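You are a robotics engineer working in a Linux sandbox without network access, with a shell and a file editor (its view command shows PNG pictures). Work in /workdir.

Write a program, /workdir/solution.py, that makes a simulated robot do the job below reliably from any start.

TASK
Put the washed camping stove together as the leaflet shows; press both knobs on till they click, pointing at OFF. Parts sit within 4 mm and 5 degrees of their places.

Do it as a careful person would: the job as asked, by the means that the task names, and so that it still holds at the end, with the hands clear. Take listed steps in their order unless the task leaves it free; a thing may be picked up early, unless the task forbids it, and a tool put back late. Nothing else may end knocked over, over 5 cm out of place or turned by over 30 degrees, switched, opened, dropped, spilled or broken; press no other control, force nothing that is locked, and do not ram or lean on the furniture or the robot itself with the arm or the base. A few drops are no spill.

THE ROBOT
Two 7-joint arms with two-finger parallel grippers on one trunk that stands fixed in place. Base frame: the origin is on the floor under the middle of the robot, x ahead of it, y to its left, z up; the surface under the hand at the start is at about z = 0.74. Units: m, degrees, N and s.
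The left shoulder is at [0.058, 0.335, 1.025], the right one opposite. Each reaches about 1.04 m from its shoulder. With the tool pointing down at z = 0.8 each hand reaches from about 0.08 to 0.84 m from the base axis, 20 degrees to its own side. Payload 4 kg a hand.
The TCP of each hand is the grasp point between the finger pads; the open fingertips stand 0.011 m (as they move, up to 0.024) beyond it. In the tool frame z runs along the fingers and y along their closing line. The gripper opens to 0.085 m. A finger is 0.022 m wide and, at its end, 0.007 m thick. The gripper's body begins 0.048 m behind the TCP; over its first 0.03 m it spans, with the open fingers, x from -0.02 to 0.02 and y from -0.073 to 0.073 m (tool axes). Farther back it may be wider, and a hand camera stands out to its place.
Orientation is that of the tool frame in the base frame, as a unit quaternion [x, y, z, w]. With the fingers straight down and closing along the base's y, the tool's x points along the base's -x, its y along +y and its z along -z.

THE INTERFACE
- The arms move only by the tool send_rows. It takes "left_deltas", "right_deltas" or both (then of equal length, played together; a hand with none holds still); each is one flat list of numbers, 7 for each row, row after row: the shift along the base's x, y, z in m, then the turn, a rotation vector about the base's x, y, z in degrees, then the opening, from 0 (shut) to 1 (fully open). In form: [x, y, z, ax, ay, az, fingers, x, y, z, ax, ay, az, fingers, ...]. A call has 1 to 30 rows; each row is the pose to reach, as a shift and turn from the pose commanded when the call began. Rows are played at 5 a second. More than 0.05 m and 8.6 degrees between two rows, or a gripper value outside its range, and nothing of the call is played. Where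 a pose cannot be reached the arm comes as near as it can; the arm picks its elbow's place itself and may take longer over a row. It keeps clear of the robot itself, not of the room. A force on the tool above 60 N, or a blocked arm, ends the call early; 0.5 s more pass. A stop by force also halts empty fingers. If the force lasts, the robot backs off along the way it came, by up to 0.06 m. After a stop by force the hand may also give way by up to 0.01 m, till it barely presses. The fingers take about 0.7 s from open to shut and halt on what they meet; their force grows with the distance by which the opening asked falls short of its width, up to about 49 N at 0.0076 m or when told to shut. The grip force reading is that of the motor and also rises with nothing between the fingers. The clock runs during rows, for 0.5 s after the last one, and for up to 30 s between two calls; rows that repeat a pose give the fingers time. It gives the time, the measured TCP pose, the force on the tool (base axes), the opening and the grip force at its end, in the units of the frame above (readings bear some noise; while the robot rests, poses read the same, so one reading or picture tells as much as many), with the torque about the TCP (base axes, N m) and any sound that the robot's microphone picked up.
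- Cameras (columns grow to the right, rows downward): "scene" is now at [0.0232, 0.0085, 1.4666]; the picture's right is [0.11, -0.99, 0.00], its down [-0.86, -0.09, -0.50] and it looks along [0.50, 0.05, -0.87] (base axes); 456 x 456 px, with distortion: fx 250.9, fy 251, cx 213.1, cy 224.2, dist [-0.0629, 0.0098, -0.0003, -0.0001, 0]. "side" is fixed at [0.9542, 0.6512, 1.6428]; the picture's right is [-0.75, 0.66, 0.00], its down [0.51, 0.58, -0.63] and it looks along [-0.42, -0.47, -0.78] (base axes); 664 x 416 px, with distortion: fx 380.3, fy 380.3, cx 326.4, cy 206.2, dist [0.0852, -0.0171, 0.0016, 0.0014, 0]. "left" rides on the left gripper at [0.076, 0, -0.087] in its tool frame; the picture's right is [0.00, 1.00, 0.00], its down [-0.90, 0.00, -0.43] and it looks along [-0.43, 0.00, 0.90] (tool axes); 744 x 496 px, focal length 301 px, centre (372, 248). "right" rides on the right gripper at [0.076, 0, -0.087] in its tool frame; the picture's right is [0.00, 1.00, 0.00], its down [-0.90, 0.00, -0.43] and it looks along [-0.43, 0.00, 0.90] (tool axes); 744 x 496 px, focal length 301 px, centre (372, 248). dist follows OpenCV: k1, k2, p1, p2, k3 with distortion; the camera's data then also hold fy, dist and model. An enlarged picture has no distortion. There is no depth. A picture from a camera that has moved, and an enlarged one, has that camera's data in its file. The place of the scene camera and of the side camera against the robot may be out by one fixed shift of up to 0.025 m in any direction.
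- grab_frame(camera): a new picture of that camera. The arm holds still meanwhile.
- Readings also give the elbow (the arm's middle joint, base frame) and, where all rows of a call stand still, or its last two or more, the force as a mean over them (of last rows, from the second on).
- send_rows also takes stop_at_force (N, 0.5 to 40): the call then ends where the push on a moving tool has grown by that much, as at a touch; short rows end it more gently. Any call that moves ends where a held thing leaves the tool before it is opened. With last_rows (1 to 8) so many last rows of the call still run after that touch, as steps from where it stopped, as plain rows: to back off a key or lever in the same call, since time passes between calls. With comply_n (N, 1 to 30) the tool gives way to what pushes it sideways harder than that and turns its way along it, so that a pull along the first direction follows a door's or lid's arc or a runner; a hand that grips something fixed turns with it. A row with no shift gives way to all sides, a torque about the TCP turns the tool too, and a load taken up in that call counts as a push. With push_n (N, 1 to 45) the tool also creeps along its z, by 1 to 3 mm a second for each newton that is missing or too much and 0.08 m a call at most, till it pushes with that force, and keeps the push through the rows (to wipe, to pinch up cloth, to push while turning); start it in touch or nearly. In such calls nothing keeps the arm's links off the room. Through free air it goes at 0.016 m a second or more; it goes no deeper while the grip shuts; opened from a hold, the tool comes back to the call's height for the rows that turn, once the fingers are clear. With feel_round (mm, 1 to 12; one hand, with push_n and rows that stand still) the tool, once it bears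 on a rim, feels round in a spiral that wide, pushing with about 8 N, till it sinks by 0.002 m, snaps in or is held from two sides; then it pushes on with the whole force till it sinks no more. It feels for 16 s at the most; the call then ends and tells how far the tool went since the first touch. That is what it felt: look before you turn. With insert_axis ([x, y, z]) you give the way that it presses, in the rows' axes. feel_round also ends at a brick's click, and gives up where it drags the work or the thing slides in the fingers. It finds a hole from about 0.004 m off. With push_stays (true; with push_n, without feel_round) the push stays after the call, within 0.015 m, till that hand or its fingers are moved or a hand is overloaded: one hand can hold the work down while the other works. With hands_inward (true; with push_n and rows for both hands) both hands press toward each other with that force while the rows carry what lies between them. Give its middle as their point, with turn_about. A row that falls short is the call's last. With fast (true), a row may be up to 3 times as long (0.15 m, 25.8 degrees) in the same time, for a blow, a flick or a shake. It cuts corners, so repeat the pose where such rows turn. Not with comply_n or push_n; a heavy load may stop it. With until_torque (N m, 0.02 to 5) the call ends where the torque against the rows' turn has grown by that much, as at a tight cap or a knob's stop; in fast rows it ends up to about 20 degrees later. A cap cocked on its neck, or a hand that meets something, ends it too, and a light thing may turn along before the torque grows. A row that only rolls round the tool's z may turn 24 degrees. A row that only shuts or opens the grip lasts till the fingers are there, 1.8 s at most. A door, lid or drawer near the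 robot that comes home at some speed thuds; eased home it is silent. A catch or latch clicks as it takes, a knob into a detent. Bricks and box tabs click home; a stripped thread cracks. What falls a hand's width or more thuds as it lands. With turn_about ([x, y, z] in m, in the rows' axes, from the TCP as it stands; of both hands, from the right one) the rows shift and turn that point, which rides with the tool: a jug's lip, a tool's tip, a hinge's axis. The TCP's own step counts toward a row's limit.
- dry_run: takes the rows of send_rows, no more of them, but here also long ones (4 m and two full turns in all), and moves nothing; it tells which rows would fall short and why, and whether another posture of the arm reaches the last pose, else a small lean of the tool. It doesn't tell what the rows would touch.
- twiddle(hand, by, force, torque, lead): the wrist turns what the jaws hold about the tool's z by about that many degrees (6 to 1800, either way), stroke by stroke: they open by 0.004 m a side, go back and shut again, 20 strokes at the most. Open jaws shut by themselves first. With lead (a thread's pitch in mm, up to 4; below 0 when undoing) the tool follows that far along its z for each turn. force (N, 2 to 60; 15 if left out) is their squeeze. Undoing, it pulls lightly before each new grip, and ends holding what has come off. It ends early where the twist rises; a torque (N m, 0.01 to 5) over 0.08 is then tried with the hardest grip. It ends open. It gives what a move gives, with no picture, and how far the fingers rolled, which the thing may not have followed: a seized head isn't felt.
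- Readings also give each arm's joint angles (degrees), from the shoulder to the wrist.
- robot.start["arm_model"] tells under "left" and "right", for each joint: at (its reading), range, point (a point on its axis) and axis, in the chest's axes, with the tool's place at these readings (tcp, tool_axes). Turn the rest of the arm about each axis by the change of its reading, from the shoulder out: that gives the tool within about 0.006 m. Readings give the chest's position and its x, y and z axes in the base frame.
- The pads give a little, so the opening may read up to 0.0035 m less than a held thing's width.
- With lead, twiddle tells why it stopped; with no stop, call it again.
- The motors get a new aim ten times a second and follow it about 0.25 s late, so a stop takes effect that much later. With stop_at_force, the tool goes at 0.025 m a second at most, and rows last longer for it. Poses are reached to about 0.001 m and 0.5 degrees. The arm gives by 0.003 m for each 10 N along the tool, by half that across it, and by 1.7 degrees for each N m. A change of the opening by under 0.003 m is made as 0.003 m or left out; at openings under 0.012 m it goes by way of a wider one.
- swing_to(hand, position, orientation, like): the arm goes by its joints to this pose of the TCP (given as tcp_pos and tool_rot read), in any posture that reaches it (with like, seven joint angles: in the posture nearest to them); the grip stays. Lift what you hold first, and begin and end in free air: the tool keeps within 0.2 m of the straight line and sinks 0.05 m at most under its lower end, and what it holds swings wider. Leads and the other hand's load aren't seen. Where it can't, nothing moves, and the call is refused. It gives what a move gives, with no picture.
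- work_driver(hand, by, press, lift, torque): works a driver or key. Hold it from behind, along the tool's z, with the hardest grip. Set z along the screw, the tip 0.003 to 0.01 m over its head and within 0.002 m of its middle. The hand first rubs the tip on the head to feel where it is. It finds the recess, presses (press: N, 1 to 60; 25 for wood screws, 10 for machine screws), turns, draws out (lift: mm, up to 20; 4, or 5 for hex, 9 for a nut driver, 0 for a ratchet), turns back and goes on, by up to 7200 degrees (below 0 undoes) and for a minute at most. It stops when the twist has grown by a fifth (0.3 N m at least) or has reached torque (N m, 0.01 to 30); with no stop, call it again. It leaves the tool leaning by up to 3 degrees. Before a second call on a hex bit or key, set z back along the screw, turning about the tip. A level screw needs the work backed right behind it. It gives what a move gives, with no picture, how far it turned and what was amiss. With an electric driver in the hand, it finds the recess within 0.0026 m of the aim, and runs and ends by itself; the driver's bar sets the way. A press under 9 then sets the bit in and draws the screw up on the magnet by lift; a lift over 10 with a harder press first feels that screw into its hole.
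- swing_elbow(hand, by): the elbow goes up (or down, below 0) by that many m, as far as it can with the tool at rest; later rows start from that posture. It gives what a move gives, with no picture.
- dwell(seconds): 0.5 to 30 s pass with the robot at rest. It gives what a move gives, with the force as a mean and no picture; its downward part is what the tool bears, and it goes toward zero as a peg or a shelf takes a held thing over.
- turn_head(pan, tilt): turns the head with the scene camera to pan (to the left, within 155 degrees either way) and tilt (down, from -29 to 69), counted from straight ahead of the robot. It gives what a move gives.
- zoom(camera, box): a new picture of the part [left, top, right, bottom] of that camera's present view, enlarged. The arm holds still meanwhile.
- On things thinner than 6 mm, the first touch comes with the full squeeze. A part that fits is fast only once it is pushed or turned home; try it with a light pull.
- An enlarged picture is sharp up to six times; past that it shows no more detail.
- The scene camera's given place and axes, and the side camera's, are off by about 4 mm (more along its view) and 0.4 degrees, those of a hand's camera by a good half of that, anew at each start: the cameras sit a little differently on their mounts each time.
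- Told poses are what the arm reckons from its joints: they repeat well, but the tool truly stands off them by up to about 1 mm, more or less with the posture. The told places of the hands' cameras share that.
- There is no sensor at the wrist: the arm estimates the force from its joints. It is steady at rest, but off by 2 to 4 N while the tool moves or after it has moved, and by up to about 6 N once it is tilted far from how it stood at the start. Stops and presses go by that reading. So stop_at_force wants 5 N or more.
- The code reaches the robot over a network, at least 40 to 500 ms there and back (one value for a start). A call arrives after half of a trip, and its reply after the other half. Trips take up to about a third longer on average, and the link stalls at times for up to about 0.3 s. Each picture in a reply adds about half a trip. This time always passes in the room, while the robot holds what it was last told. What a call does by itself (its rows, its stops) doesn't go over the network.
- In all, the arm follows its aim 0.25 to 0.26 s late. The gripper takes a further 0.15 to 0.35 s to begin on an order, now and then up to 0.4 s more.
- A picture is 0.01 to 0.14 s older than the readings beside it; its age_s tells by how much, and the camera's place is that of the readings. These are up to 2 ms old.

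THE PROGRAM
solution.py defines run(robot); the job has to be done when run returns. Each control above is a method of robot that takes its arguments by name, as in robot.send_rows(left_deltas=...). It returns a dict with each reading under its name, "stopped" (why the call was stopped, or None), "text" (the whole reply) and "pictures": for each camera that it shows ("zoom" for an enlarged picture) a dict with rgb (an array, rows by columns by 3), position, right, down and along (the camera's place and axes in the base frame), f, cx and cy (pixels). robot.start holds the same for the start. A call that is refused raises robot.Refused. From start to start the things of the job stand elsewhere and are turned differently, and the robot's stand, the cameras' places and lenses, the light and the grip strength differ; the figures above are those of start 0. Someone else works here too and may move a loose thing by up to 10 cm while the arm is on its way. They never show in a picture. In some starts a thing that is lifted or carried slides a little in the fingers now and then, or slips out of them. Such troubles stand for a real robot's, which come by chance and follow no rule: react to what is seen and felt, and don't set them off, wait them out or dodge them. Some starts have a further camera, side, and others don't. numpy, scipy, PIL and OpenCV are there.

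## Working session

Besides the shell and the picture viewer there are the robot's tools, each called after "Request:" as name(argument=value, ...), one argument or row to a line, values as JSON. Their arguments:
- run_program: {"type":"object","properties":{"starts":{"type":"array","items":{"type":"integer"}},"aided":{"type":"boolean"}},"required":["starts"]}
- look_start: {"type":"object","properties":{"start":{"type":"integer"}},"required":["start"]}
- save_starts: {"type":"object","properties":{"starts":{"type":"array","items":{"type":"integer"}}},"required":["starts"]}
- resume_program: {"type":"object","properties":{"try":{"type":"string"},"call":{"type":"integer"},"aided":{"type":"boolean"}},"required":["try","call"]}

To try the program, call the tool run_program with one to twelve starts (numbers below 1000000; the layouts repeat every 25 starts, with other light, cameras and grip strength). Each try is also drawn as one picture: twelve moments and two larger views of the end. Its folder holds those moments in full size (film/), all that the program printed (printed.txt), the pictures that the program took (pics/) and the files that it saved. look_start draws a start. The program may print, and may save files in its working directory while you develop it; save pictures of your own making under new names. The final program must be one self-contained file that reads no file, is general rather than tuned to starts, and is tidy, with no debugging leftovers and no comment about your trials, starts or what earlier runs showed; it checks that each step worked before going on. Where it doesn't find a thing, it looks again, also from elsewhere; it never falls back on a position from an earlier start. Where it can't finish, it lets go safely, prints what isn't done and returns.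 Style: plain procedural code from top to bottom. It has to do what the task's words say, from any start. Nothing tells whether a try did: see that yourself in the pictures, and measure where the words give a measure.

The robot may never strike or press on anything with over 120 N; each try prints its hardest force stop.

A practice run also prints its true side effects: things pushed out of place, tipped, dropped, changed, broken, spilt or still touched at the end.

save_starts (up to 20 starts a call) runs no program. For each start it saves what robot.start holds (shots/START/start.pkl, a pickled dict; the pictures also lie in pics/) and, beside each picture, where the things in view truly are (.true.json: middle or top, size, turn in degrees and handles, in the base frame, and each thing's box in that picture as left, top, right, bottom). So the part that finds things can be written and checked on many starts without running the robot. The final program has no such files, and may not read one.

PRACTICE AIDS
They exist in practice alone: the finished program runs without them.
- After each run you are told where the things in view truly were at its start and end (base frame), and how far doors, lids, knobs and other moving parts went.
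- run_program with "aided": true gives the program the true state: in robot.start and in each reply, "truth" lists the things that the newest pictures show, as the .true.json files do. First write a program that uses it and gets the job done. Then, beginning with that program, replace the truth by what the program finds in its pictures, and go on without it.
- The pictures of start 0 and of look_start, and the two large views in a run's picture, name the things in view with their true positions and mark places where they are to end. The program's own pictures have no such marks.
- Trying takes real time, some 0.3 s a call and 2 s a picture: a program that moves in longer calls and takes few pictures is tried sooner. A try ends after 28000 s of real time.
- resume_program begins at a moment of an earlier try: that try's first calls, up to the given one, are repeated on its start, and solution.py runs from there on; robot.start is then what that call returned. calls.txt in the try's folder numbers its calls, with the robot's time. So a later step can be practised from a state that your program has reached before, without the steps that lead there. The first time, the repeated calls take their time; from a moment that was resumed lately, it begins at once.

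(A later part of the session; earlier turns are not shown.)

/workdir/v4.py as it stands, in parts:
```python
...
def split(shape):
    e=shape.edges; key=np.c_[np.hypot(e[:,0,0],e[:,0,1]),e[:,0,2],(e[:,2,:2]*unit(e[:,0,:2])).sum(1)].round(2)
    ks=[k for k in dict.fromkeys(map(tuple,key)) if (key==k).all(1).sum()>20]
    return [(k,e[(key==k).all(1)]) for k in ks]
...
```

View /workdir/m.png

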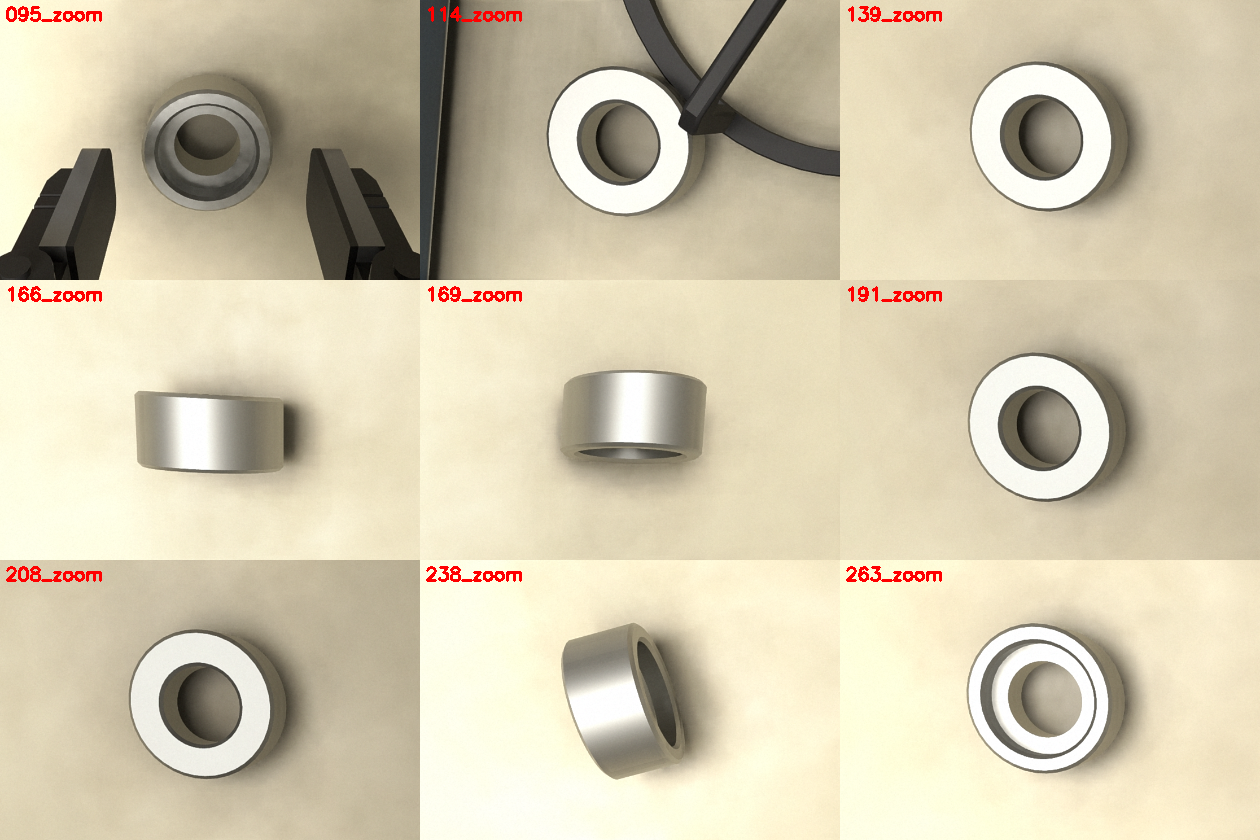

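Request:
run_program(
  starts=[872,873,874,875,876,877,878,879,880,881,882,883],
)

```text
start 872: the program ran to its end; ended at 538 s after 330 calls; force stops 0; side effects: none; picture: runs/069_start872/film.png
truly, at the start (base frame, m): drip ring middle [0.49, 0.25, 0.747], turned -169.0 degrees; large burner body middle [0.477, 0.136, 0.75], turned -92.0 degrees; large flame ring middle [0.448, 0.057, 0.748], turned -85.0 degrees; large burner cap middle [0.468, 0.408, 0.747], turned 67.0 degrees; pan support middle [0.695, 0.25, 0.768], turned -110.0 degrees; wind shield middle [0.636, 0.42, 0.786], turned -105.0 degrees; drip ring middle [0.503, -0.365, 0.747], turned 136.0 degrees; small burner body middle [0.49, -0.08, 0.75], turned 106.0 degrees; small flame ring middle [0.437, -0.161, 0.748], turned 6.0 degrees; small burner cap middle [0.534, -0.621, 0.747], turned -163.0 degrees; pan support middle [0.695, -0.35, 0.768], turned -70.0 degrees; wind shield middle [0.689, -0.512, 0.786], turned -103.0 degrees; stove knob middle [0.438, -0.017, 0.75], turned -122.0 degrees; stove knob middle [0.419, -0.083, 0.75], turned 119.0 degrees; camping stove middle [0.657, -0.05, 0.781], turned -90.0 degrees; shield stand middle [0.636, 0.42, 0.755], turned -105.0 degrees
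truly, at the end (base frame, m): drip ring middle [0.674, 0.044, 0.805], turned 162.0 degrees; large burner body middle [0.674, 0.045, 0.813], turned -82.0 degrees; large flame ring middle [0.675, 0.045, 0.825], turned -65.0 degrees; large burner cap middle [0.675, 0.044, 0.835], turned 37.0 degrees; pan support middle [0.674, 0.045, 0.826], turned -180.0 degrees; wind shield middle [0.664, 0.136, 0.84], turned -90.0 degrees; drip ring middle [0.675, -0.144, 0.805], turned 155.0 degrees; small burner body middle [0.674, -0.145, 0.813], turned 106.0 degrees; small flame ring middle [0.674, -0.144, 0.825], turned 6.0 degrees; small burner cap middle [0.674, -0.144, 0.835], turned -113.0 degrees; pan support middle [0.674, -0.144, 0.826], turned 0.0 degrees; wind shield middle [0.664, -0.236, 0.84], turned -90.0 degrees; stove knob middle [0.57, -0.018, 0.811], turned -89.0 degrees; stove knob middle [0.57, -0.082, 0.811], turned -89.0 degrees; shield stand middle [0.636, 0.42, 0.755], turned -105.0 degrees
The stove is put together.

start 873: the program ran to its end; ended at 669 s after 343 calls; force stops 0; side effects: none; picture: runs/069_start873/film.png
truly, at the start (base frame, m): drip ring middle [0.551, 0.299, 0.747], turned -86.0 degrees; large burner body middle [0.463, 0.138, 0.75], turned -164.0 degrees; large flame ring middle [0.452, 0.029, 0.748], turned -104.0 degrees; large burner cap middle [0.54, 0.526, 0.747], turned 151.0 degrees; pan support middle [0.739, 0.254, 0.768], turned -110.0 degrees; wind shield middle [0.62, 0.413, 0.786], turned -86.0 degrees; drip ring middle [0.512, -0.374, 0.747], turned -93.0 degrees; small burner body middle [0.456, -0.252, 0.75], turned -173.0 degrees; small flame ring middle [0.494, -0.153,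 0.748], turned -100.0 degrees; small burner cap middle [0.596, -0.589, 0.747], turned 26.0 degrees; pan support middle [0.695, -0.35, 0.768], turned -70.0 degrees; wind shield middle [0.716, -0.515, 0.786], turned -96.0 degrees; stove knob middle [0.472, -0.046, 0.75], turned 131.0 degrees; stove knob middle [0.413, -0.153, 0.75], turned 72.0 degrees; shield stand middle [0.62, 0.413, 0.755], turned -86.0 degrees; camping stove middle [0.657, -0.05, 0.781], turned -90.0 degrees
truly, at the end (base frame, m): drip ring middle [0.673, 0.044, 0.805], turned -116.0 degrees; large burner body middle [0.674, 0.045, 0.813], turned -154.0 degrees; large flame ring middle [0.674, 0.045, 0.825], turned -85.0 degrees; large burner cap middle [0.673, 0.045, 0.835], turned 111.0 degrees; pan support middle [0.673, 0.045, 0.826], turned 180.0 degrees; wind shield middle [0.664, 0.136, 0.84], turned -90.0 degrees; drip ring middle [0.674, -0.144, 0.805], turned -72.0 degrees; small burner body middle [0.674, -0.145, 0.813], turned -163.0 degrees; small flame ring middle [0.675, -0.145, 0.825], turned -100.0 degrees; small burner cap middle [0.675, -0.145, 0.835], turned 76.0 degrees; pan support middle [0.675, -0.145, 0.826], turned 0.0 degrees; wind shield middle [0.663, -0.236, 0.84], turned -90.0 degrees; stove knob middle [0.57, -0.018, 0.811], turned -90.0 degrees; stove knob middle [0.57, -0.082, 0.811], turned -90.0 degrees; shield stand middle [0.62, 0.413, 0.755], turned -86.0 degrees
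The stove is put together.

start 874: the program ran to its end; ended at 628 s after 333 calls; force stops 0; side effects: none; picture: runs/069_start874/film.png
truly, at the start (base frame, m): drip ring middle [0.501, 0.392, 0.747], turned -9.0 degrees; large burner body middle [0.465, 0.197, 0.75], turned -123.0 degrees; large flame ring middle [0.411, -0.163, 0.748], turned 22.0 degrees; large burner cap middle [0.565, 0.526, 0.747], turned 148.0 degrees; pan support middle [0.714, 0.303, 0.768], turned 154.0 degrees; wind shield middle [0.674, 0.439, 0.786], turned -84.0 degrees; drip ring middle [0.53, -0.321, 0.747], turned -88.0 degrees; small burner body middle [0.427, -0.249, 0.75], turned -70.0 degrees; small flame ring middle [0.434, -0.028, 0.748], turned -1.0 degrees; small burner cap middle [0.458, -0.495, 0.747], turned 54.0 degrees; pan support middle [0.695, -0.3, 0.768], turned -70.0 degrees; wind shield middle [0.646, -0.44, 0.786], turned -99.0 degrees; stove knob middle [0.479, 0.103, 0.75], turned -93.0 degrees; stove knob middle [0.502, -0.094, 0.75], turned 66.0 degrees; shield stand middle [0.646, -0.44, 0.755], turned -99.0 degrees; camping stove middle [0.657, 0.0, 0.781], turned -90.0 degrees
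truly, at the end (base frame, m): drip ring middle [0.673, 0.095, 0.805], turned -28.0 degrees; large burner body middle [0.674, 0.094, 0.813], turned -124.0 degrees; large flame ring middle [0.674, 0.095, 0.825], turned 53.0 degrees; large burner cap middle [0.675, 0.094, 0.835], turned 108.0 degrees; pan support middle [0.675, 0.095, 0.826], turned 90.0 degrees; wind shield middle [0.664, 0.186, 0.84], turned -90.0 degrees; drip ring middle [0.675, -0.095, 0.805], turned -69.0 degrees; small burner body middle [0.674, -0.095, 0.813], turned -59.0 degrees; small flame ring middle [0.675, -0.094, 0.825], turned -22.0 degrees; small burner cap middle [0.675, -0.094, 0.835], turned 95.0 degrees; pan support middle [0.676, -0.095, 0.826], turned 0.0 degrees; wind shield middle [0.664, -0.186, 0.84], turned -90.0 degrees; stove knob middle [0.57, 0.032, 0.811], turned -90.0 degrees; stove knob middle [0.57, -0.032, 0.811], turned -90.0 degrees; shield stand middle [0.646, -0.44, 0.755], turned -99.0 degrees
The stove is put together.

start 875: the program ran to its end; ended at 732 s after 544 calls; force stops 0; side effects: none; picture: runs/069_start875/film.png
truly, at the start (base frame, m): drip ring middle [0.552, 0.363, 0.747], turned -95.0 degrees; large burner body middle [0.404, 0.31, 0.75], turned 148.0 degrees; large flame ring middle [0.458, 0.156, 0.748], turned -81.0 degrees; large burner cap middle [0.461, 0.53, 0.747], turned -128.0 degrees; pan support middle [0.717, 0.344, 0.768], turned -176.0 degrees; wind shield middle [0.75, 0.474, 0.786], turned -82.0 degrees; drip ring middle [0.498, -0.318, 0.747], turned -3.0 degrees; small burner body middle [0.479, -0.119, 0.75], turned -24.0 degrees; small flame ring middle [0.412, -0.05, 0.748],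 turned -4.0 degrees; small burner cap middle [0.539, -0.437, 0.747], turned 28.0 degrees; pan support middle [0.695, -0.25, 0.768], turned -70.0 degrees; wind shield middle [0.792, -0.402, 0.786], turned -112.0 degrees; stove knob middle [0.444, 0.078, 0.75], turned -54.0 degrees; stove knob middle [0.492, 0.005, 0.75], turned -142.0 degrees; camping stove middle [0.658, 0.05, 0.781], turned -90.0 degrees; shield stand middle [0.792, -0.402, 0.755], turned -112.0 degrees
truly, at the end (base frame, m): drip ring middle [0.675, 0.144, 0.805], turned -115.0 degrees; large burner body middle [0.675, 0.145, 0.813], turned 128.0 degrees; large flame ring middle [0.675, 0.144, 0.825], turned -71.0 degrees; large burner cap middle [0.676, 0.144, 0.835], turned -178.0 degrees; pan support middle [0.675, 0.144, 0.826], turned 180.0 degrees; wind shield middle [0.75, 0.474, 0.786], turned -82.0 degrees; drip ring middle [0.674, -0.044, 0.805], turned 26.0 degrees; small burner body middle [0.674, -0.045, 0.813], turned -24.0 degrees; small flame ring middle [0.675, -0.045, 0.825], turned -24.0 degrees; small burner cap middle [0.675, -0.045, 0.835], turned 68.0 degrees; pan support middle [0.674, -0.045, 0.826], turned 0.0 degrees; wind shield middle [0.792, -0.402, 0.786], turned -112.0 degrees; stove knob middle [0.57, 0.082, 0.811], turned -90.0 degrees; stove knob middle [0.161, 0.094, 0.061], turned 148.0 degrees
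The pan support (right): stopped in row 6 (right hand): the held thing left the tool; the commanded pose is now the measured one
The pan support (right): stopped in row 7 (right hand): the held thing left the tool; the commanded pose is now the measured one
The knob (right): stopped in row 4 (left hand): the held thing left the tool; the commanded pose is now the measured one
The knob (right): it is not where it was
Giving up on the knob (right).
Not done: knob (right), wind shield (left), wind shield (right)

start 876: the program ran to its end; ended at 494 s after 339 calls; force stops 0; side effects: none; picture: runs/069_start876/film.png
truly, at the start (base frame, m): drip ring middle [0.632, 0.402, 0.747], turned -89.0 degrees; large burner body middle [0.563, 0.283, 0.75], turned -87.0 degrees; large flame ring middle [0.577, 0.206, 0.748], turned -94.0 degrees; large burner cap middle [0.613, 0.625, 0.747], turned -128.0 degrees; pan support middle [0.891, 0.411, 0.768], turned -10.0 degrees; wind shield middle [0.648, 0.493, 0.786], turned -90.0 degrees; drip ring middle [0.602, -0.218, 0.747], turned -77.0 degrees; small burner body middle [0.571, -0.082, 0.75], turned -50.0 degrees; small flame ring middle [0.524, 0.038, 0.748], turned 106.0 degrees; small burner cap middle [0.574, -0.387, 0.747], turned -180.0 degrees; pan support middle [0.795, -0.2, 0.768], turned -70.0 degrees; wind shield middle [0.749, -0.334, 0.786], turned -83.0 degrees; stove knob middle [0.607, 0.129, 0.75], turned 173.0 degrees; stove knob middle [0.59, 0.069, 0.75], turned -8.0 degrees; shield stand middle [0.648, 0.493, 0.755], turned -90.0 degrees
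truly, at the end (base frame, m): drip ring middle [0.774, 0.194, 0.805], turned -139.0 degrees; large burner body middle [0.775, 0.195, 0.813], turned -58.0 degrees; large flame ring middle [0.775, 0.195, 0.825], turned -94.0 degrees; large burner cap middle [0.775, 0.195, 0.835], turned -168.0 degrees; pan support middle [0.775, 0.194, 0.826], turned -90.0 degrees; wind shield middle [0.764, 0.286, 0.84], turned -90.0 degrees; drip ring middle [0.775, 0.004, 0.805], turned -118.0 degrees; small burner body middle [0.774, 0.005, 0.813], turned -20.0 degrees; small flame ring middle [0.775, 0.004, 0.825], turned 126.0 degrees; small burner cap middle [0.775, 0.004, 0.835], turned -139.0 degrees; pan support middle [0.775, 0.005, 0.826], turned 0.0 degrees; wind shield middle [0.765, -0.086, 0.84], turned -90.0 degrees; stove knob middle [0.67, 0.132, 0.811], turned -90.0 degrees; stove knob middle [0.67, 0.068, 0.811], turned -90.0 degrees; shield stand middle [0.648, 0.493, 0.755], turned -90.0 degrees
The stove is put together.

start 877: the program ran to its end; ended at 615 s after 368 calls; force stops 0; side effects: none; picture: runs/069_start877/film.png
truly, at the start (base frame, m): drip ring middle [0.621, 0.336, 0.747], turned -92.0 degrees; large burner body middle [0.485, -0.112, 0.75], turned -101.0 degrees; large flame ring middle [0.41, 0.168, 0.748], turned 65.0 degrees; large burner cap middle [0.511, 0.463, 0.747], turned -69.0 degrees; pan support middle [0.789, 0.31, 0.768], turned -99.0 degrees; wind shield middle [0.657, 0.467, 0.786], turned -67.0 degrees; drip ring middle [0.524, -0.324, 0.747], turned -171.0 degrees; small burner body middle [0.434, -0.183, 0.75], turned -86.0 degrees; small flame ring middle [0.417, 0.015, 0.748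], turned 122.0 degrees; small burner cap middle [0.517, -0.552, 0.747], turned 42.0 degrees; pan support middle [0.695, -0.3, 0.768], turned -70.0 degrees; wind shield middle [0.575, -0.455, 0.786], turned -102.0 degrees; stove knob middle [0.5, 0.056, 0.75], turned 123.0 degrees; stove knob middle [0.494, -0.041, 0.75], turned -63.0 degrees; camping stove middle [0.657, 0.0, 0.781], turned -90.0 degrees; shield stand middle [0.657, 0.467, 0.755], turned -67.0 degrees
truly, at the end (base frame, m): drip ring middle [0.674, 0.095, 0.805], turned -111.0 degrees; large burner body middle [0.674, 0.094, 0.813], turned -152.0 degrees; large flame ring middle [0.674, 0.094, 0.825], turned 75.0 degrees; large burner cap middle [0.674, 0.093, 0.835], turned -109.0 degrees; pan support middle [0.674, 0.094, 0.826], turned 180.0 degrees; wind shield middle [0.665, 0.186, 0.84], turned -90.0 degrees; drip ring middle [0.674, -0.094, 0.805], turned -151.0 degrees; small burner body middle [0.674, -0.095, 0.813], turned -86.0 degrees; small flame ring middle [0.674, -0.094, 0.825], turned 89.0 degrees; small burner cap middle [0.674, -0.093, 0.835], turned 92.0 degrees; pan support middle [0.673, -0.094, 0.826], turned 0.0 degrees; wind shield middle [0.665, -0.186, 0.84], turned -90.0 degrees; stove knob middle [0.57, 0.032, 0.811], turned -88.0 degrees; stove knob middle [0.57, -0.032, 0.811], turned -90.0 degrees; shield stand middle [0.575, -0.455, 0.755], turned -102.0 degrees
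The small flame ring (right): it is not where it was
The stove is put together.

start 878: the program ran to its end; ended at 579 s after 350 calls; force stops 0; side effects: none; picture: runs/069_start878/film.png
truly, at the start (base frame, m): drip ring middle [0.556, 0.225, 0.747], turned -91.0 degrees; large burner body middle [0.515, 0.09, 0.75], turned -90.0 degrees; large flame ring middle [0.517, 0.011, 0.748], turned -106.0 degrees; large burner cap middle [0.488, 0.357, 0.747], turned -146.0 degrees; pan support middle [0.76, 0.197, 0.768], turned -167.0 degrees; wind shield middle [0.746, 0.358, 0.786], turned -66.0 degrees; drip ring middle [0.621, -0.437, 0.747], turned -28.0 degrees; small burner body middle [0.464, -0.356, 0.75], turned 111.0 degrees; small flame ring middle [0.536, -0.267, 0.748], turned -73.0 degrees; small burner cap middle [0.58, -0.577, 0.747], turned -149.0 degrees; pan support middle [0.837, -0.403, 0.768], turned 75.0 degrees; wind shield middle [0.776, -0.565, 0.786], turned -82.0 degrees; stove knob middle [0.493, -0.072, 0.75], turned 123.0 degrees; stove knob middle [0.554, -0.081, 0.75], turned -174.0 degrees; camping stove middle [0.707, -0.1, 0.781], turned -90.0 degrees
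truly, at the end (base frame, m): drip ring middle [0.724, -0.005, 0.805], turned -62.0 degrees; large burner body middle [0.725, -0.005, 0.813], turned -90.0 degrees; large flame ring middle [0.725, -0.005, 0.825], turned -108.0 degrees; large burner cap middle [0.725, -0.006, 0.835], turned -176.0 degrees; pan support middle [0.725, -0.006, 0.826], turned 179.0 degrees; wind shield middle [0.714, 0.086, 0.84], turned -90.0 degrees; drip ring middle [0.724, -0.194, 0.805], turned 0.0 degrees; small burner body middle [0.724, -0.195, 0.813], turned 121.0 degrees; small flame ring middle [0.725, -0.195, 0.825], turned -72.0 degrees; small burner cap middle [0.725, -0.194, 0.835], turned -109.0 degrees; pan support middle [0.726, -0.195, 0.826], turned 90.0 degrees; wind shield middle [0.715, -0.286, 0.84], turned -90.0 degrees; stove knob middle [0.62, -0.068, 0.811], turned -90.0 degrees; stove knob middle [0.62, -0.132, 0.811], turned -90.0 degrees
The large flame ring (left): it is not where it was
The stove is put together.

start 879: the program ran to its end; ended at 686 s after 356 calls; force stops 0; side effects: none; picture: runs/069_start879/film.png
truly, at the start (base frame, m): drip ring middle [0.509, 0.323, 0.747], turned 13.0 degrees; large burner body middle [0.449, 0.183, 0.75], turned -88.0 degrees; large flame ring middle [0.471, 0.085, 0.748], turned 0.0 degrees; large burner cap middle [0.53, 0.527, 0.747], turned 150.0 degrees; pan support middle [0.695, 0.297, 0.768], turned 176.0 degrees; wind shield middle [0.67, 0.428, 0.786], turned -91.0 degrees; drip ring middle [0.568, -0.296, 0.747], turned -114.0 degrees; small burner body middle [0.436, -0.198, 0.75], turned -95.0 degrees; small flame ring middle [0.464, -0.125, 0.748], turned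 -111.0 degrees; small burner cap middle [0.432, -0.377, 0.747], turned 1.0 degrees; pan support middle [0.764, -0.304, 0.768], turned -93.0 degrees; wind shield middle [0.721, -0.458, 0.786], turned -110.0 degrees; stove knob middle [0.475, 0.014, 0.75], turned -62.0 degrees; stove knob middle [0.469, -0.057, 0.75], turned 30.0 degrees; camping stove middle [0.657, 0.0, 0.781], turned -90.0 degrees
truly, at the end (base frame, m): drip ring middle [0.674, 0.094, 0.805], turned -5.0 degrees; large burner body middle [0.674, 0.095, 0.813], turned -88.0 degrees; large flame ring middle [0.673, 0.095, 0.825], turned 10.0 degrees; large burner cap middle [0.674, 0.095, 0.835], turned 110.0 degrees; pan support middle [0.673, 0.095, 0.826], turned 90.0 degrees; wind shield middle [0.664, 0.186, 0.84], turned -90.0 degrees; drip ring middle [0.674, -0.095, 0.805], turned -115.0 degrees; small burner body middle [0.674, -0.095, 0.813], turned -83.0 degrees; small flame ring middle [0.675, -0.094, 0.825], turned -120.0 degrees; small burner cap middle [0.675, -0.094, 0.835], turned 31.0 degrees; pan support middle [0.676, -0.094, 0.826], turned -89.0 degrees; wind shield middle [0.664, -0.187, 0.841], turned -90.0 degrees; stove knob middle [0.57, 0.032, 0.811], turned -90.0 degrees; stove knob middle [0.57, -0.032, 0.811], turned -90.0 degrees
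The small burner body (right): it is not where it was
The stove is put together.

start 880: the program ran to its end; ended at 491 s after 325 calls; force stops 0; side effects: none; picture: runs/069_start880/film.png
truly, at the start (base frame, m): drip ring middle [0.419, 0.391, 0.747], turned 61.0 degrees; large burner body middle [0.472, 0.227, 0.75], turned -105.0 degrees; large flame ring middle [0.434, 0.061, 0.748], turned -85.0 degrees; large burner cap middle [0.57, 0.517, 0.747], turned -42.0 degrees; pan support middle [0.659, 0.252, 0.768], turned -111.0 degrees; wind shield middle [0.642, 0.395, 0.786], turned -90.0 degrees; drip ring middle [0.452, -0.347, 0.747], turned -64.0 degrees; small burner body middle [0.506, -0.596, 0.75], turned 152.0 degrees; small flame ring middle [0.4, -0.148, 0.748], turned -94.0 degrees; small burner cap middle [0.717, -0.564, 0.747], turned -9.0 degrees; pan support middle [0.645, -0.35, 0.768], turned -70.0 degrees; wind shield middle [0.582, -0.476, 0.786], turned -88.0 degrees; stove knob middle [0.396, -0.019, 0.75], turned 29.0 degrees; stove knob middle [0.432, -0.08, 0.75], turned -34.0 degrees; camping stove middle [0.607, -0.05, 0.781], turned -90.0 degrees; shield stand middle [0.582, -0.476, 0.755], turned -88.0 degrees
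truly, at the end (base frame, m): drip ring middle [0.624, 0.045, 0.805], turned 0.0 degrees; large burner body middle [0.624, 0.045, 0.813], turned -125.0 degrees; large flame ring middle [0.625, 0.045, 0.825], turned -85.0 degrees; large burner cap middle [0.625, 0.045, 0.835], turned -92.0 degrees; pan support middle [0.626, 0.045, 0.826], turned -180.0 degrees; wind shield middle [0.615, 0.136, 0.84], turned -90.0 degrees; drip ring middle [0.624, -0.144, 0.805], turned -44.0 degrees; small burner body middle [0.624, -0.145, 0.813], turned -158.0 degrees; small flame ring middle [0.624, -0.144, 0.825], turned -104.0 degrees; small burner cap middle [0.624, -0.143, 0.835], turned 32.0 degrees; pan support middle [0.625, -0.144, 0.826], turned 0.0 degrees; wind shield middle [0.615, -0.236, 0.84], turned -90.0 degrees; stove knob middle [0.52, -0.018, 0.811], turned -90.0 degrees; stove knob middle [0.52, -0.082, 0.811], turned -90.0 degrees; shield stand middle [0.582, -0.475, 0.755], turned -88.0 degrees
The stove is put together.

start 881: the program ran to its end; ended at 510 s after 337 calls; force stops 0; side effects: none; picture: runs/069_start881/film.png
truly, at the start (base frame, m): drip ring middle [0.485, 0.294, 0.747], turned -91.0 degrees; large burner body middle [0.489, 0.189, 0.75], turned -96.0 degrees; large flame ring middle [0.443, 0.104, 0.748], turned -90.0 degrees; large burner cap middle [0.491, 0.428, 0.747], turned -67.0 degrees; pan support middle [0.695, 0.3, 0.768], turned -110.0 degrees; wind shield middle [0.684, 0.458, 0.786], turned -93.0 degrees; drip ring middle [0.475, -0.281, 0.747], turned 14.0 degrees; small burner body middle [0.596, -0.481, 0.75], turned 95.0 degrees; small flame ring middle [0.488, -0.142, 0.748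], turned 120.0 degrees; small burner cap middle [0.44, -0.442, 0.747], turned 137.0 degrees; pan support middle [0.695, -0.3, 0.768], turned -70.0 degrees; wind shield middle [0.754, -0.451, 0.786], turned -77.0 degrees; stove knob middle [0.467, 0.038, 0.75], turned 154.0 degrees; stove knob middle [0.498, -0.075, 0.75], turned -76.0 degrees; camping stove middle [0.657, 0.0, 0.781], turned -90.0 degrees; shield stand middle [0.684, 0.458, 0.755], turned -93.0 degrees
truly, at the end (base frame, m): drip ring middle [0.674, 0.095, 0.805], turned -91.0 degrees; large burner body middle [0.674, 0.095, 0.813], turned -96.0 degrees; large flame ring middle [0.675, 0.094, 0.825], turned -80.0 degrees; large burner cap middle [0.675, 0.094, 0.835], turned -97.0 degrees; pan support middle [0.674, 0.095, 0.826], turned 180.0 degrees; wind shield middle [0.663, 0.186, 0.84], turned -90.0 degrees; drip ring middle [0.674, -0.095, 0.805], turned 22.0 degrees; small burner body middle [0.674, -0.095, 0.813], turned 134.0 degrees; small flame ring middle [0.673, -0.095, 0.825], turned 120.0 degrees; small burner cap middle [0.674, -0.095, 0.835], turned 177.0 degrees; pan support middle [0.674, -0.096, 0.826], turned 0.0 degrees; wind shield middle [0.664, -0.186, 0.84], turned -90.0 degrees; stove knob middle [0.57, 0.032, 0.811], turned -90.0 degrees; stove knob middle [0.57, -0.032, 0.811], turned -90.0 degrees
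The stove is put together.

start 882: the program ran to its end; ended at 479 s after 318 calls; force stops 0; side effects: none; picture: runs/069_start882/film.png
truly, at the start (base frame, m): drip ring middle [0.48, 0.343, 0.747], turned -109.0 degrees; large burner body middle [0.534, 0.154, 0.75], turned -88.0 degrees; large flame ring middle [0.473, 0.002, 0.748], turned -110.0 degrees; large burner cap middle [0.646, 0.434, 0.747], turned -135.0 degrees; pan support middle [0.695, 0.2, 0.768], turned -110.0 degrees; wind shield middle [0.655, 0.325, 0.786], turned -90.0 degrees; drip ring middle [0.531, -0.386, 0.747], turned -88.0 degrees; small burner body middle [0.423, -0.361, 0.75], turned 50.0 degrees; small flame ring middle [0.486, -0.278, 0.748], turned -98.0 degrees; small burner cap middle [0.411, -0.458, 0.747], turned -64.0 degrees; pan support middle [0.695, -0.4, 0.768], turned -70.0 degrees; wind shield middle [0.71, -0.56, 0.786], turned -70.0 degrees; stove knob middle [0.442, -0.077, 0.75], turned 99.0 degrees; stove knob middle [0.475, -0.184, 0.75], turned 145.0 degrees; shield stand middle [0.655, 0.325, 0.755], turned -90.0 degrees; camping stove middle [0.657, -0.1, 0.781], turned -90.0 degrees
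truly, at the end (base frame, m): drip ring middle [0.674, -0.006, 0.805], turned -159.0 degrees; large burner body middle [0.675, -0.005, 0.813], turned -98.0 degrees; large flame ring middle [0.675, -0.005, 0.825], turned -120.0 degrees; large burner cap middle [0.676, -0.005, 0.835], turned -175.0 degrees; pan support middle [0.675, -0.006, 0.826], turned 180.0 degrees; wind shield middle [0.664, 0.086, 0.84], turned -90.0 degrees; drip ring middle [0.674, -0.194, 0.805], turned -79.0 degrees; small burner body middle [0.675, -0.195, 0.813], turned 60.0 degrees; small flame ring middle [0.675, -0.195, 0.825], turned -97.0 degrees; small burner cap middle [0.676, -0.195, 0.835], turned -34.0 degrees; pan support middle [0.676, -0.195, 0.826], turned 0.0 degrees; wind shield middle [0.665, -0.287, 0.841], turned -90.0 degrees; stove knob middle [0.57, -0.068, 0.811], turned -90.0 degrees; stove knob middle [0.57, -0.132, 0.811], turned -90.0 degrees
The stove is put together.

start 883: the program ran to its end; ended at 595 s after 386 calls; force stops 0; side effects: none; picture: runs/069_start883/film.png
truly, at the start (base frame, m): drip ring middle [0.558, 0.352, 0.747], turned 77.0 degrees; large burner body middle [0.503, 0.237, 0.75], turned -97.0 degrees; large flame ring middle [0.494, 0.153, 0.748], turned -94.0 degrees; large burner cap middle [0.562, 0.6, 0.747], turned -86.0 degrees; pan support middle [0.798, 0.336, 0.768], turned -180.0 degrees; wind shield middle [0.63, 0.493, 0.786], turned -99.0 degrees; drip ring middle [0.517, -0.317, 0.747], turned 25.0 degrees; small burner body middle [0.585, -0.479, 0.75], turned 174.0 degrees; small flame ring middle [0.547, -0.141, 0.748], turned -128.0 degrees; small burner cap middle [0.464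, -0.155, 0.747], turned -76.0 degrees; pan support middle [0.742, -0.253, 0.768], turned -69.0 degrees; wind shield middle [0.705, -0.375, 0.786], turned -90.0 degrees; stove knob middle [0.528, 0.065, 0.75], turned -105.0 degrees; stove knob middle [0.523, 0.0, 0.75], turned 91.0 degrees; shield stand middle [0.63, 0.493, 0.755], turned -99.0 degrees; camping stove middle [0.708, 0.05, 0.781], turned -90.0 degrees
truly, at the end (base frame, m): drip ring middle [0.724, 0.144, 0.805], turned 48.0 degrees; large burner body middle [0.724, 0.145, 0.813], turned -87.0 degrees; large flame ring middle [0.724, 0.145, 0.825], turned -94.0 degrees; large burner cap middle [0.724, 0.145, 0.835], turned -136.0 degrees; pan support middle [0.725, 0.146, 0.826], turned 90.0 degrees; wind shield middle [0.715, 0.236, 0.84], turned -90.0 degrees; drip ring middle [0.724, -0.044, 0.805], turned 73.0 degrees; small burner body middle [0.724, -0.045, 0.813], turned -146.0 degrees; small flame ring middle [0.724, -0.045, 0.825], turned -125.0 degrees; small burner cap middle [0.724, -0.045, 0.835], turned -76.0 degrees; pan support middle [0.724, -0.045, 0.826], turned 0.0 degrees; wind shield middle [0.714, -0.136, 0.84], turned -90.0 degrees; stove knob middle [0.62, 0.082, 0.811], turned -90.0 degrees; stove knob middle [0.62, 0.018, 0.811], turned -90.0 degrees; shield stand middle [0.63, 0.493, 0.755], turned -99.0 degrees
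The drip ring (right): it is not where it was
The pan support (left): stopped in row 7 (left hand): the held thing left the tool; the commanded pose is now the measured one
The stove is put together.
```

```bash
cd /workdir && grep -n -e dwell -e swing runs/069_start875/calls.txt; n=$(grep dwell runs/069_start875/calls.txt | tail -1 | cut -d' ' -f1); sed -n "$((n-10)),$((n+45))p" runs/069_start875/calls.txt | sed 's/ s send_rows/ r/; s/ s grab_frame/ G/; s/ s zoom/ Z/' | tr '\n' ';'; echo; ls runs/069_start875/pics | grep png | sed -n 68,112p | tr '\n' ' '; ls runs/069_start875/film
```

```text
202:202 303.3 s dwell
218:218 327.7 s dwell
285:285 422.7 s dwell
420:420 589.0 s swing_to
427:427 613.8 s swing_to
275 409.7 r;276 410.7 r;277 410.7 Z;278 412.5 r;279 414.2 r;280 414.3 Z;281 416.1 r;282 417.9 r;283 420.1 r;284 421.2 r;285 422.7 s dwell;286 423.9 r;287 428.5 r;288 432.4 r;289 432.5 G;290 436.5 r;291 440.5 r;292 440.6 G;293 442.4 r;294 442.4 G;295 454.1 r;296 454.2 G;297 454.3 G;298 455.9 r;299 455.9 G;300 456.1 G;301 457.9 r;302 457.9 G;303 458.0 G;304 460.7 r;305 460.7 G;306 460.8 G;307 462.6 r;308 462.7 G;309 462.8 G;310 464.4 r;311 464.5 G;312 464.6 G;313 469.4 r;314 469.5 G;315 469.6 G;316 471.2 r;317 471.3 G;318 471.4 G;319 473.2 r;320 473.3 G;321 473.4 G;322 476.0 r;323 476.1 G;324 476.2 G;325 478.0 r;326 478.0 G;327 478.1 G;328 479.8 r;329 479.8 G;330 479.9 G;
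273_zoom.png 274_zoom.png 280_zoom.png 286_zoom.png 292_zoom.png 293_zoom.png 299_zoom.png 317_zoom.png 320_zoom.png 330_right.png 334_left.png 336_left.png 338_left.png 339_right.png 341_left.png 342_right.png 344_left.png 345_right.png 347_left.png 348_right.png 350_left.png 351_right.png 354_left.png 355_right.png 357_left.png 358_right.png 360_left.png 361_right.png 363_left.png 364_right.png 366_left.png 367_right.png 369_left.png 370_right.png 372_left.png 373_right.png 375_left.png 376_right.png 378_left.png 379_right.png 381_left.png 382_right.png 385_left.png 386_right.png 388_left.png 00_0s.png
01_41s.png
02_65s.png
03_101s.png
04_126s.png
05_180s.png
06_226s.png
07_316s.png
08_396s.png
09_547s.png
10_647s.png
11_732s.png
```

```bash
cd /workdir && python3 - <<'E'
import cv2,numpy as np
names='317_zoom 320_zoom 330_right 334_left 336_left 338_left'.split()
ims=[cv2.resize(cv2.imread(f'runs/069_start875/pics/{n}.png'),(496,330)) for n in names]
for im,n in zip(ims,names): cv2.putText(im,n,(5,20),0,0.6,(0,0,255),2)
cv2.imwrite('m.png',np.vstack([np.hstack(ims[i:i+3]) for i in range(0,6,3)]))
E
sed -n 262,286p runs/069_start875/calls.txt | sed 's/ s send_rows/ r/; s/ s grab_frame/ G/; s/ s zoom/ Z/' | tr '\n' ';'; ls runs/069_start875/pics | grep png | sed -n 62,78p | tr '\n' ' '
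```

```text
262 395.6 r;263 396.6 r;264 397.6 r;265 399.7 r;266 400.6 r;267 401.6 r;268 402.6 r;269 403.5 r;270 404.5 r;271 405.4 r;272 406.4 r;273 407.4 r;274 408.3 r;275 409.7 r;276 410.7 r;277 410.7 Z;278 412.5 r;279 414.2 r;280 414.3 Z;281 416.1 r;282 417.9 r;283 420.1 r;284 421.2 r;285 422.7 s dwell;286 423.9 r;256_right.png 258_right.png 261_right.png 263_right.png 264_zoom.png 267_zoom.png 273_zoom.png 274_zoom.png 280_zoom.png 286_zoom.png 292_zoom.png 293_zoom.png 299_zoom.png 317_zoom.png 320_zoom.png 330_right.png 334_left.png 
```

View /workdir/m.png

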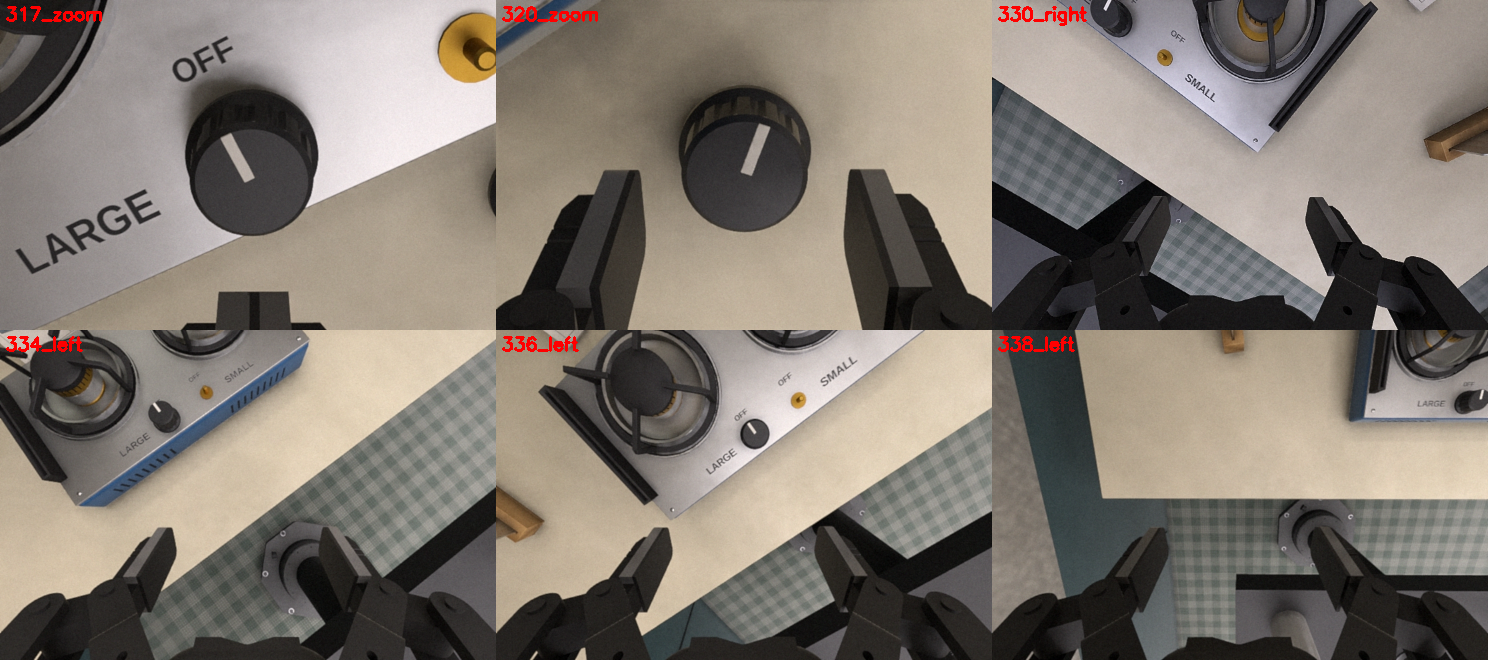

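```bash
cd /workdir && for r in runs/068_start760 runs/069_start883; do cmp solution.py $r/solution.py && echo "same as $r"; done; python3 -m py_compile solution.py && echo compiles; cat runs/06[89]_start*/printed.txt | sed 's/^The [a-z ]*([a-z]*): //; s/stopped in row [0-9]* ([a-z]* hand): //; s/;.*//' | sort | uniq -c
```

```text
same as runs/068_start760
same as runs/069_start883
compiles
      1 Giving up on the knob (right).
      1 Not done: knob (right), wind shield (left), wind shield (right)
     23 The stove is put together.
      6 it is not where it was
      1 the fingers missed it
      9 the held thing left the tool
```

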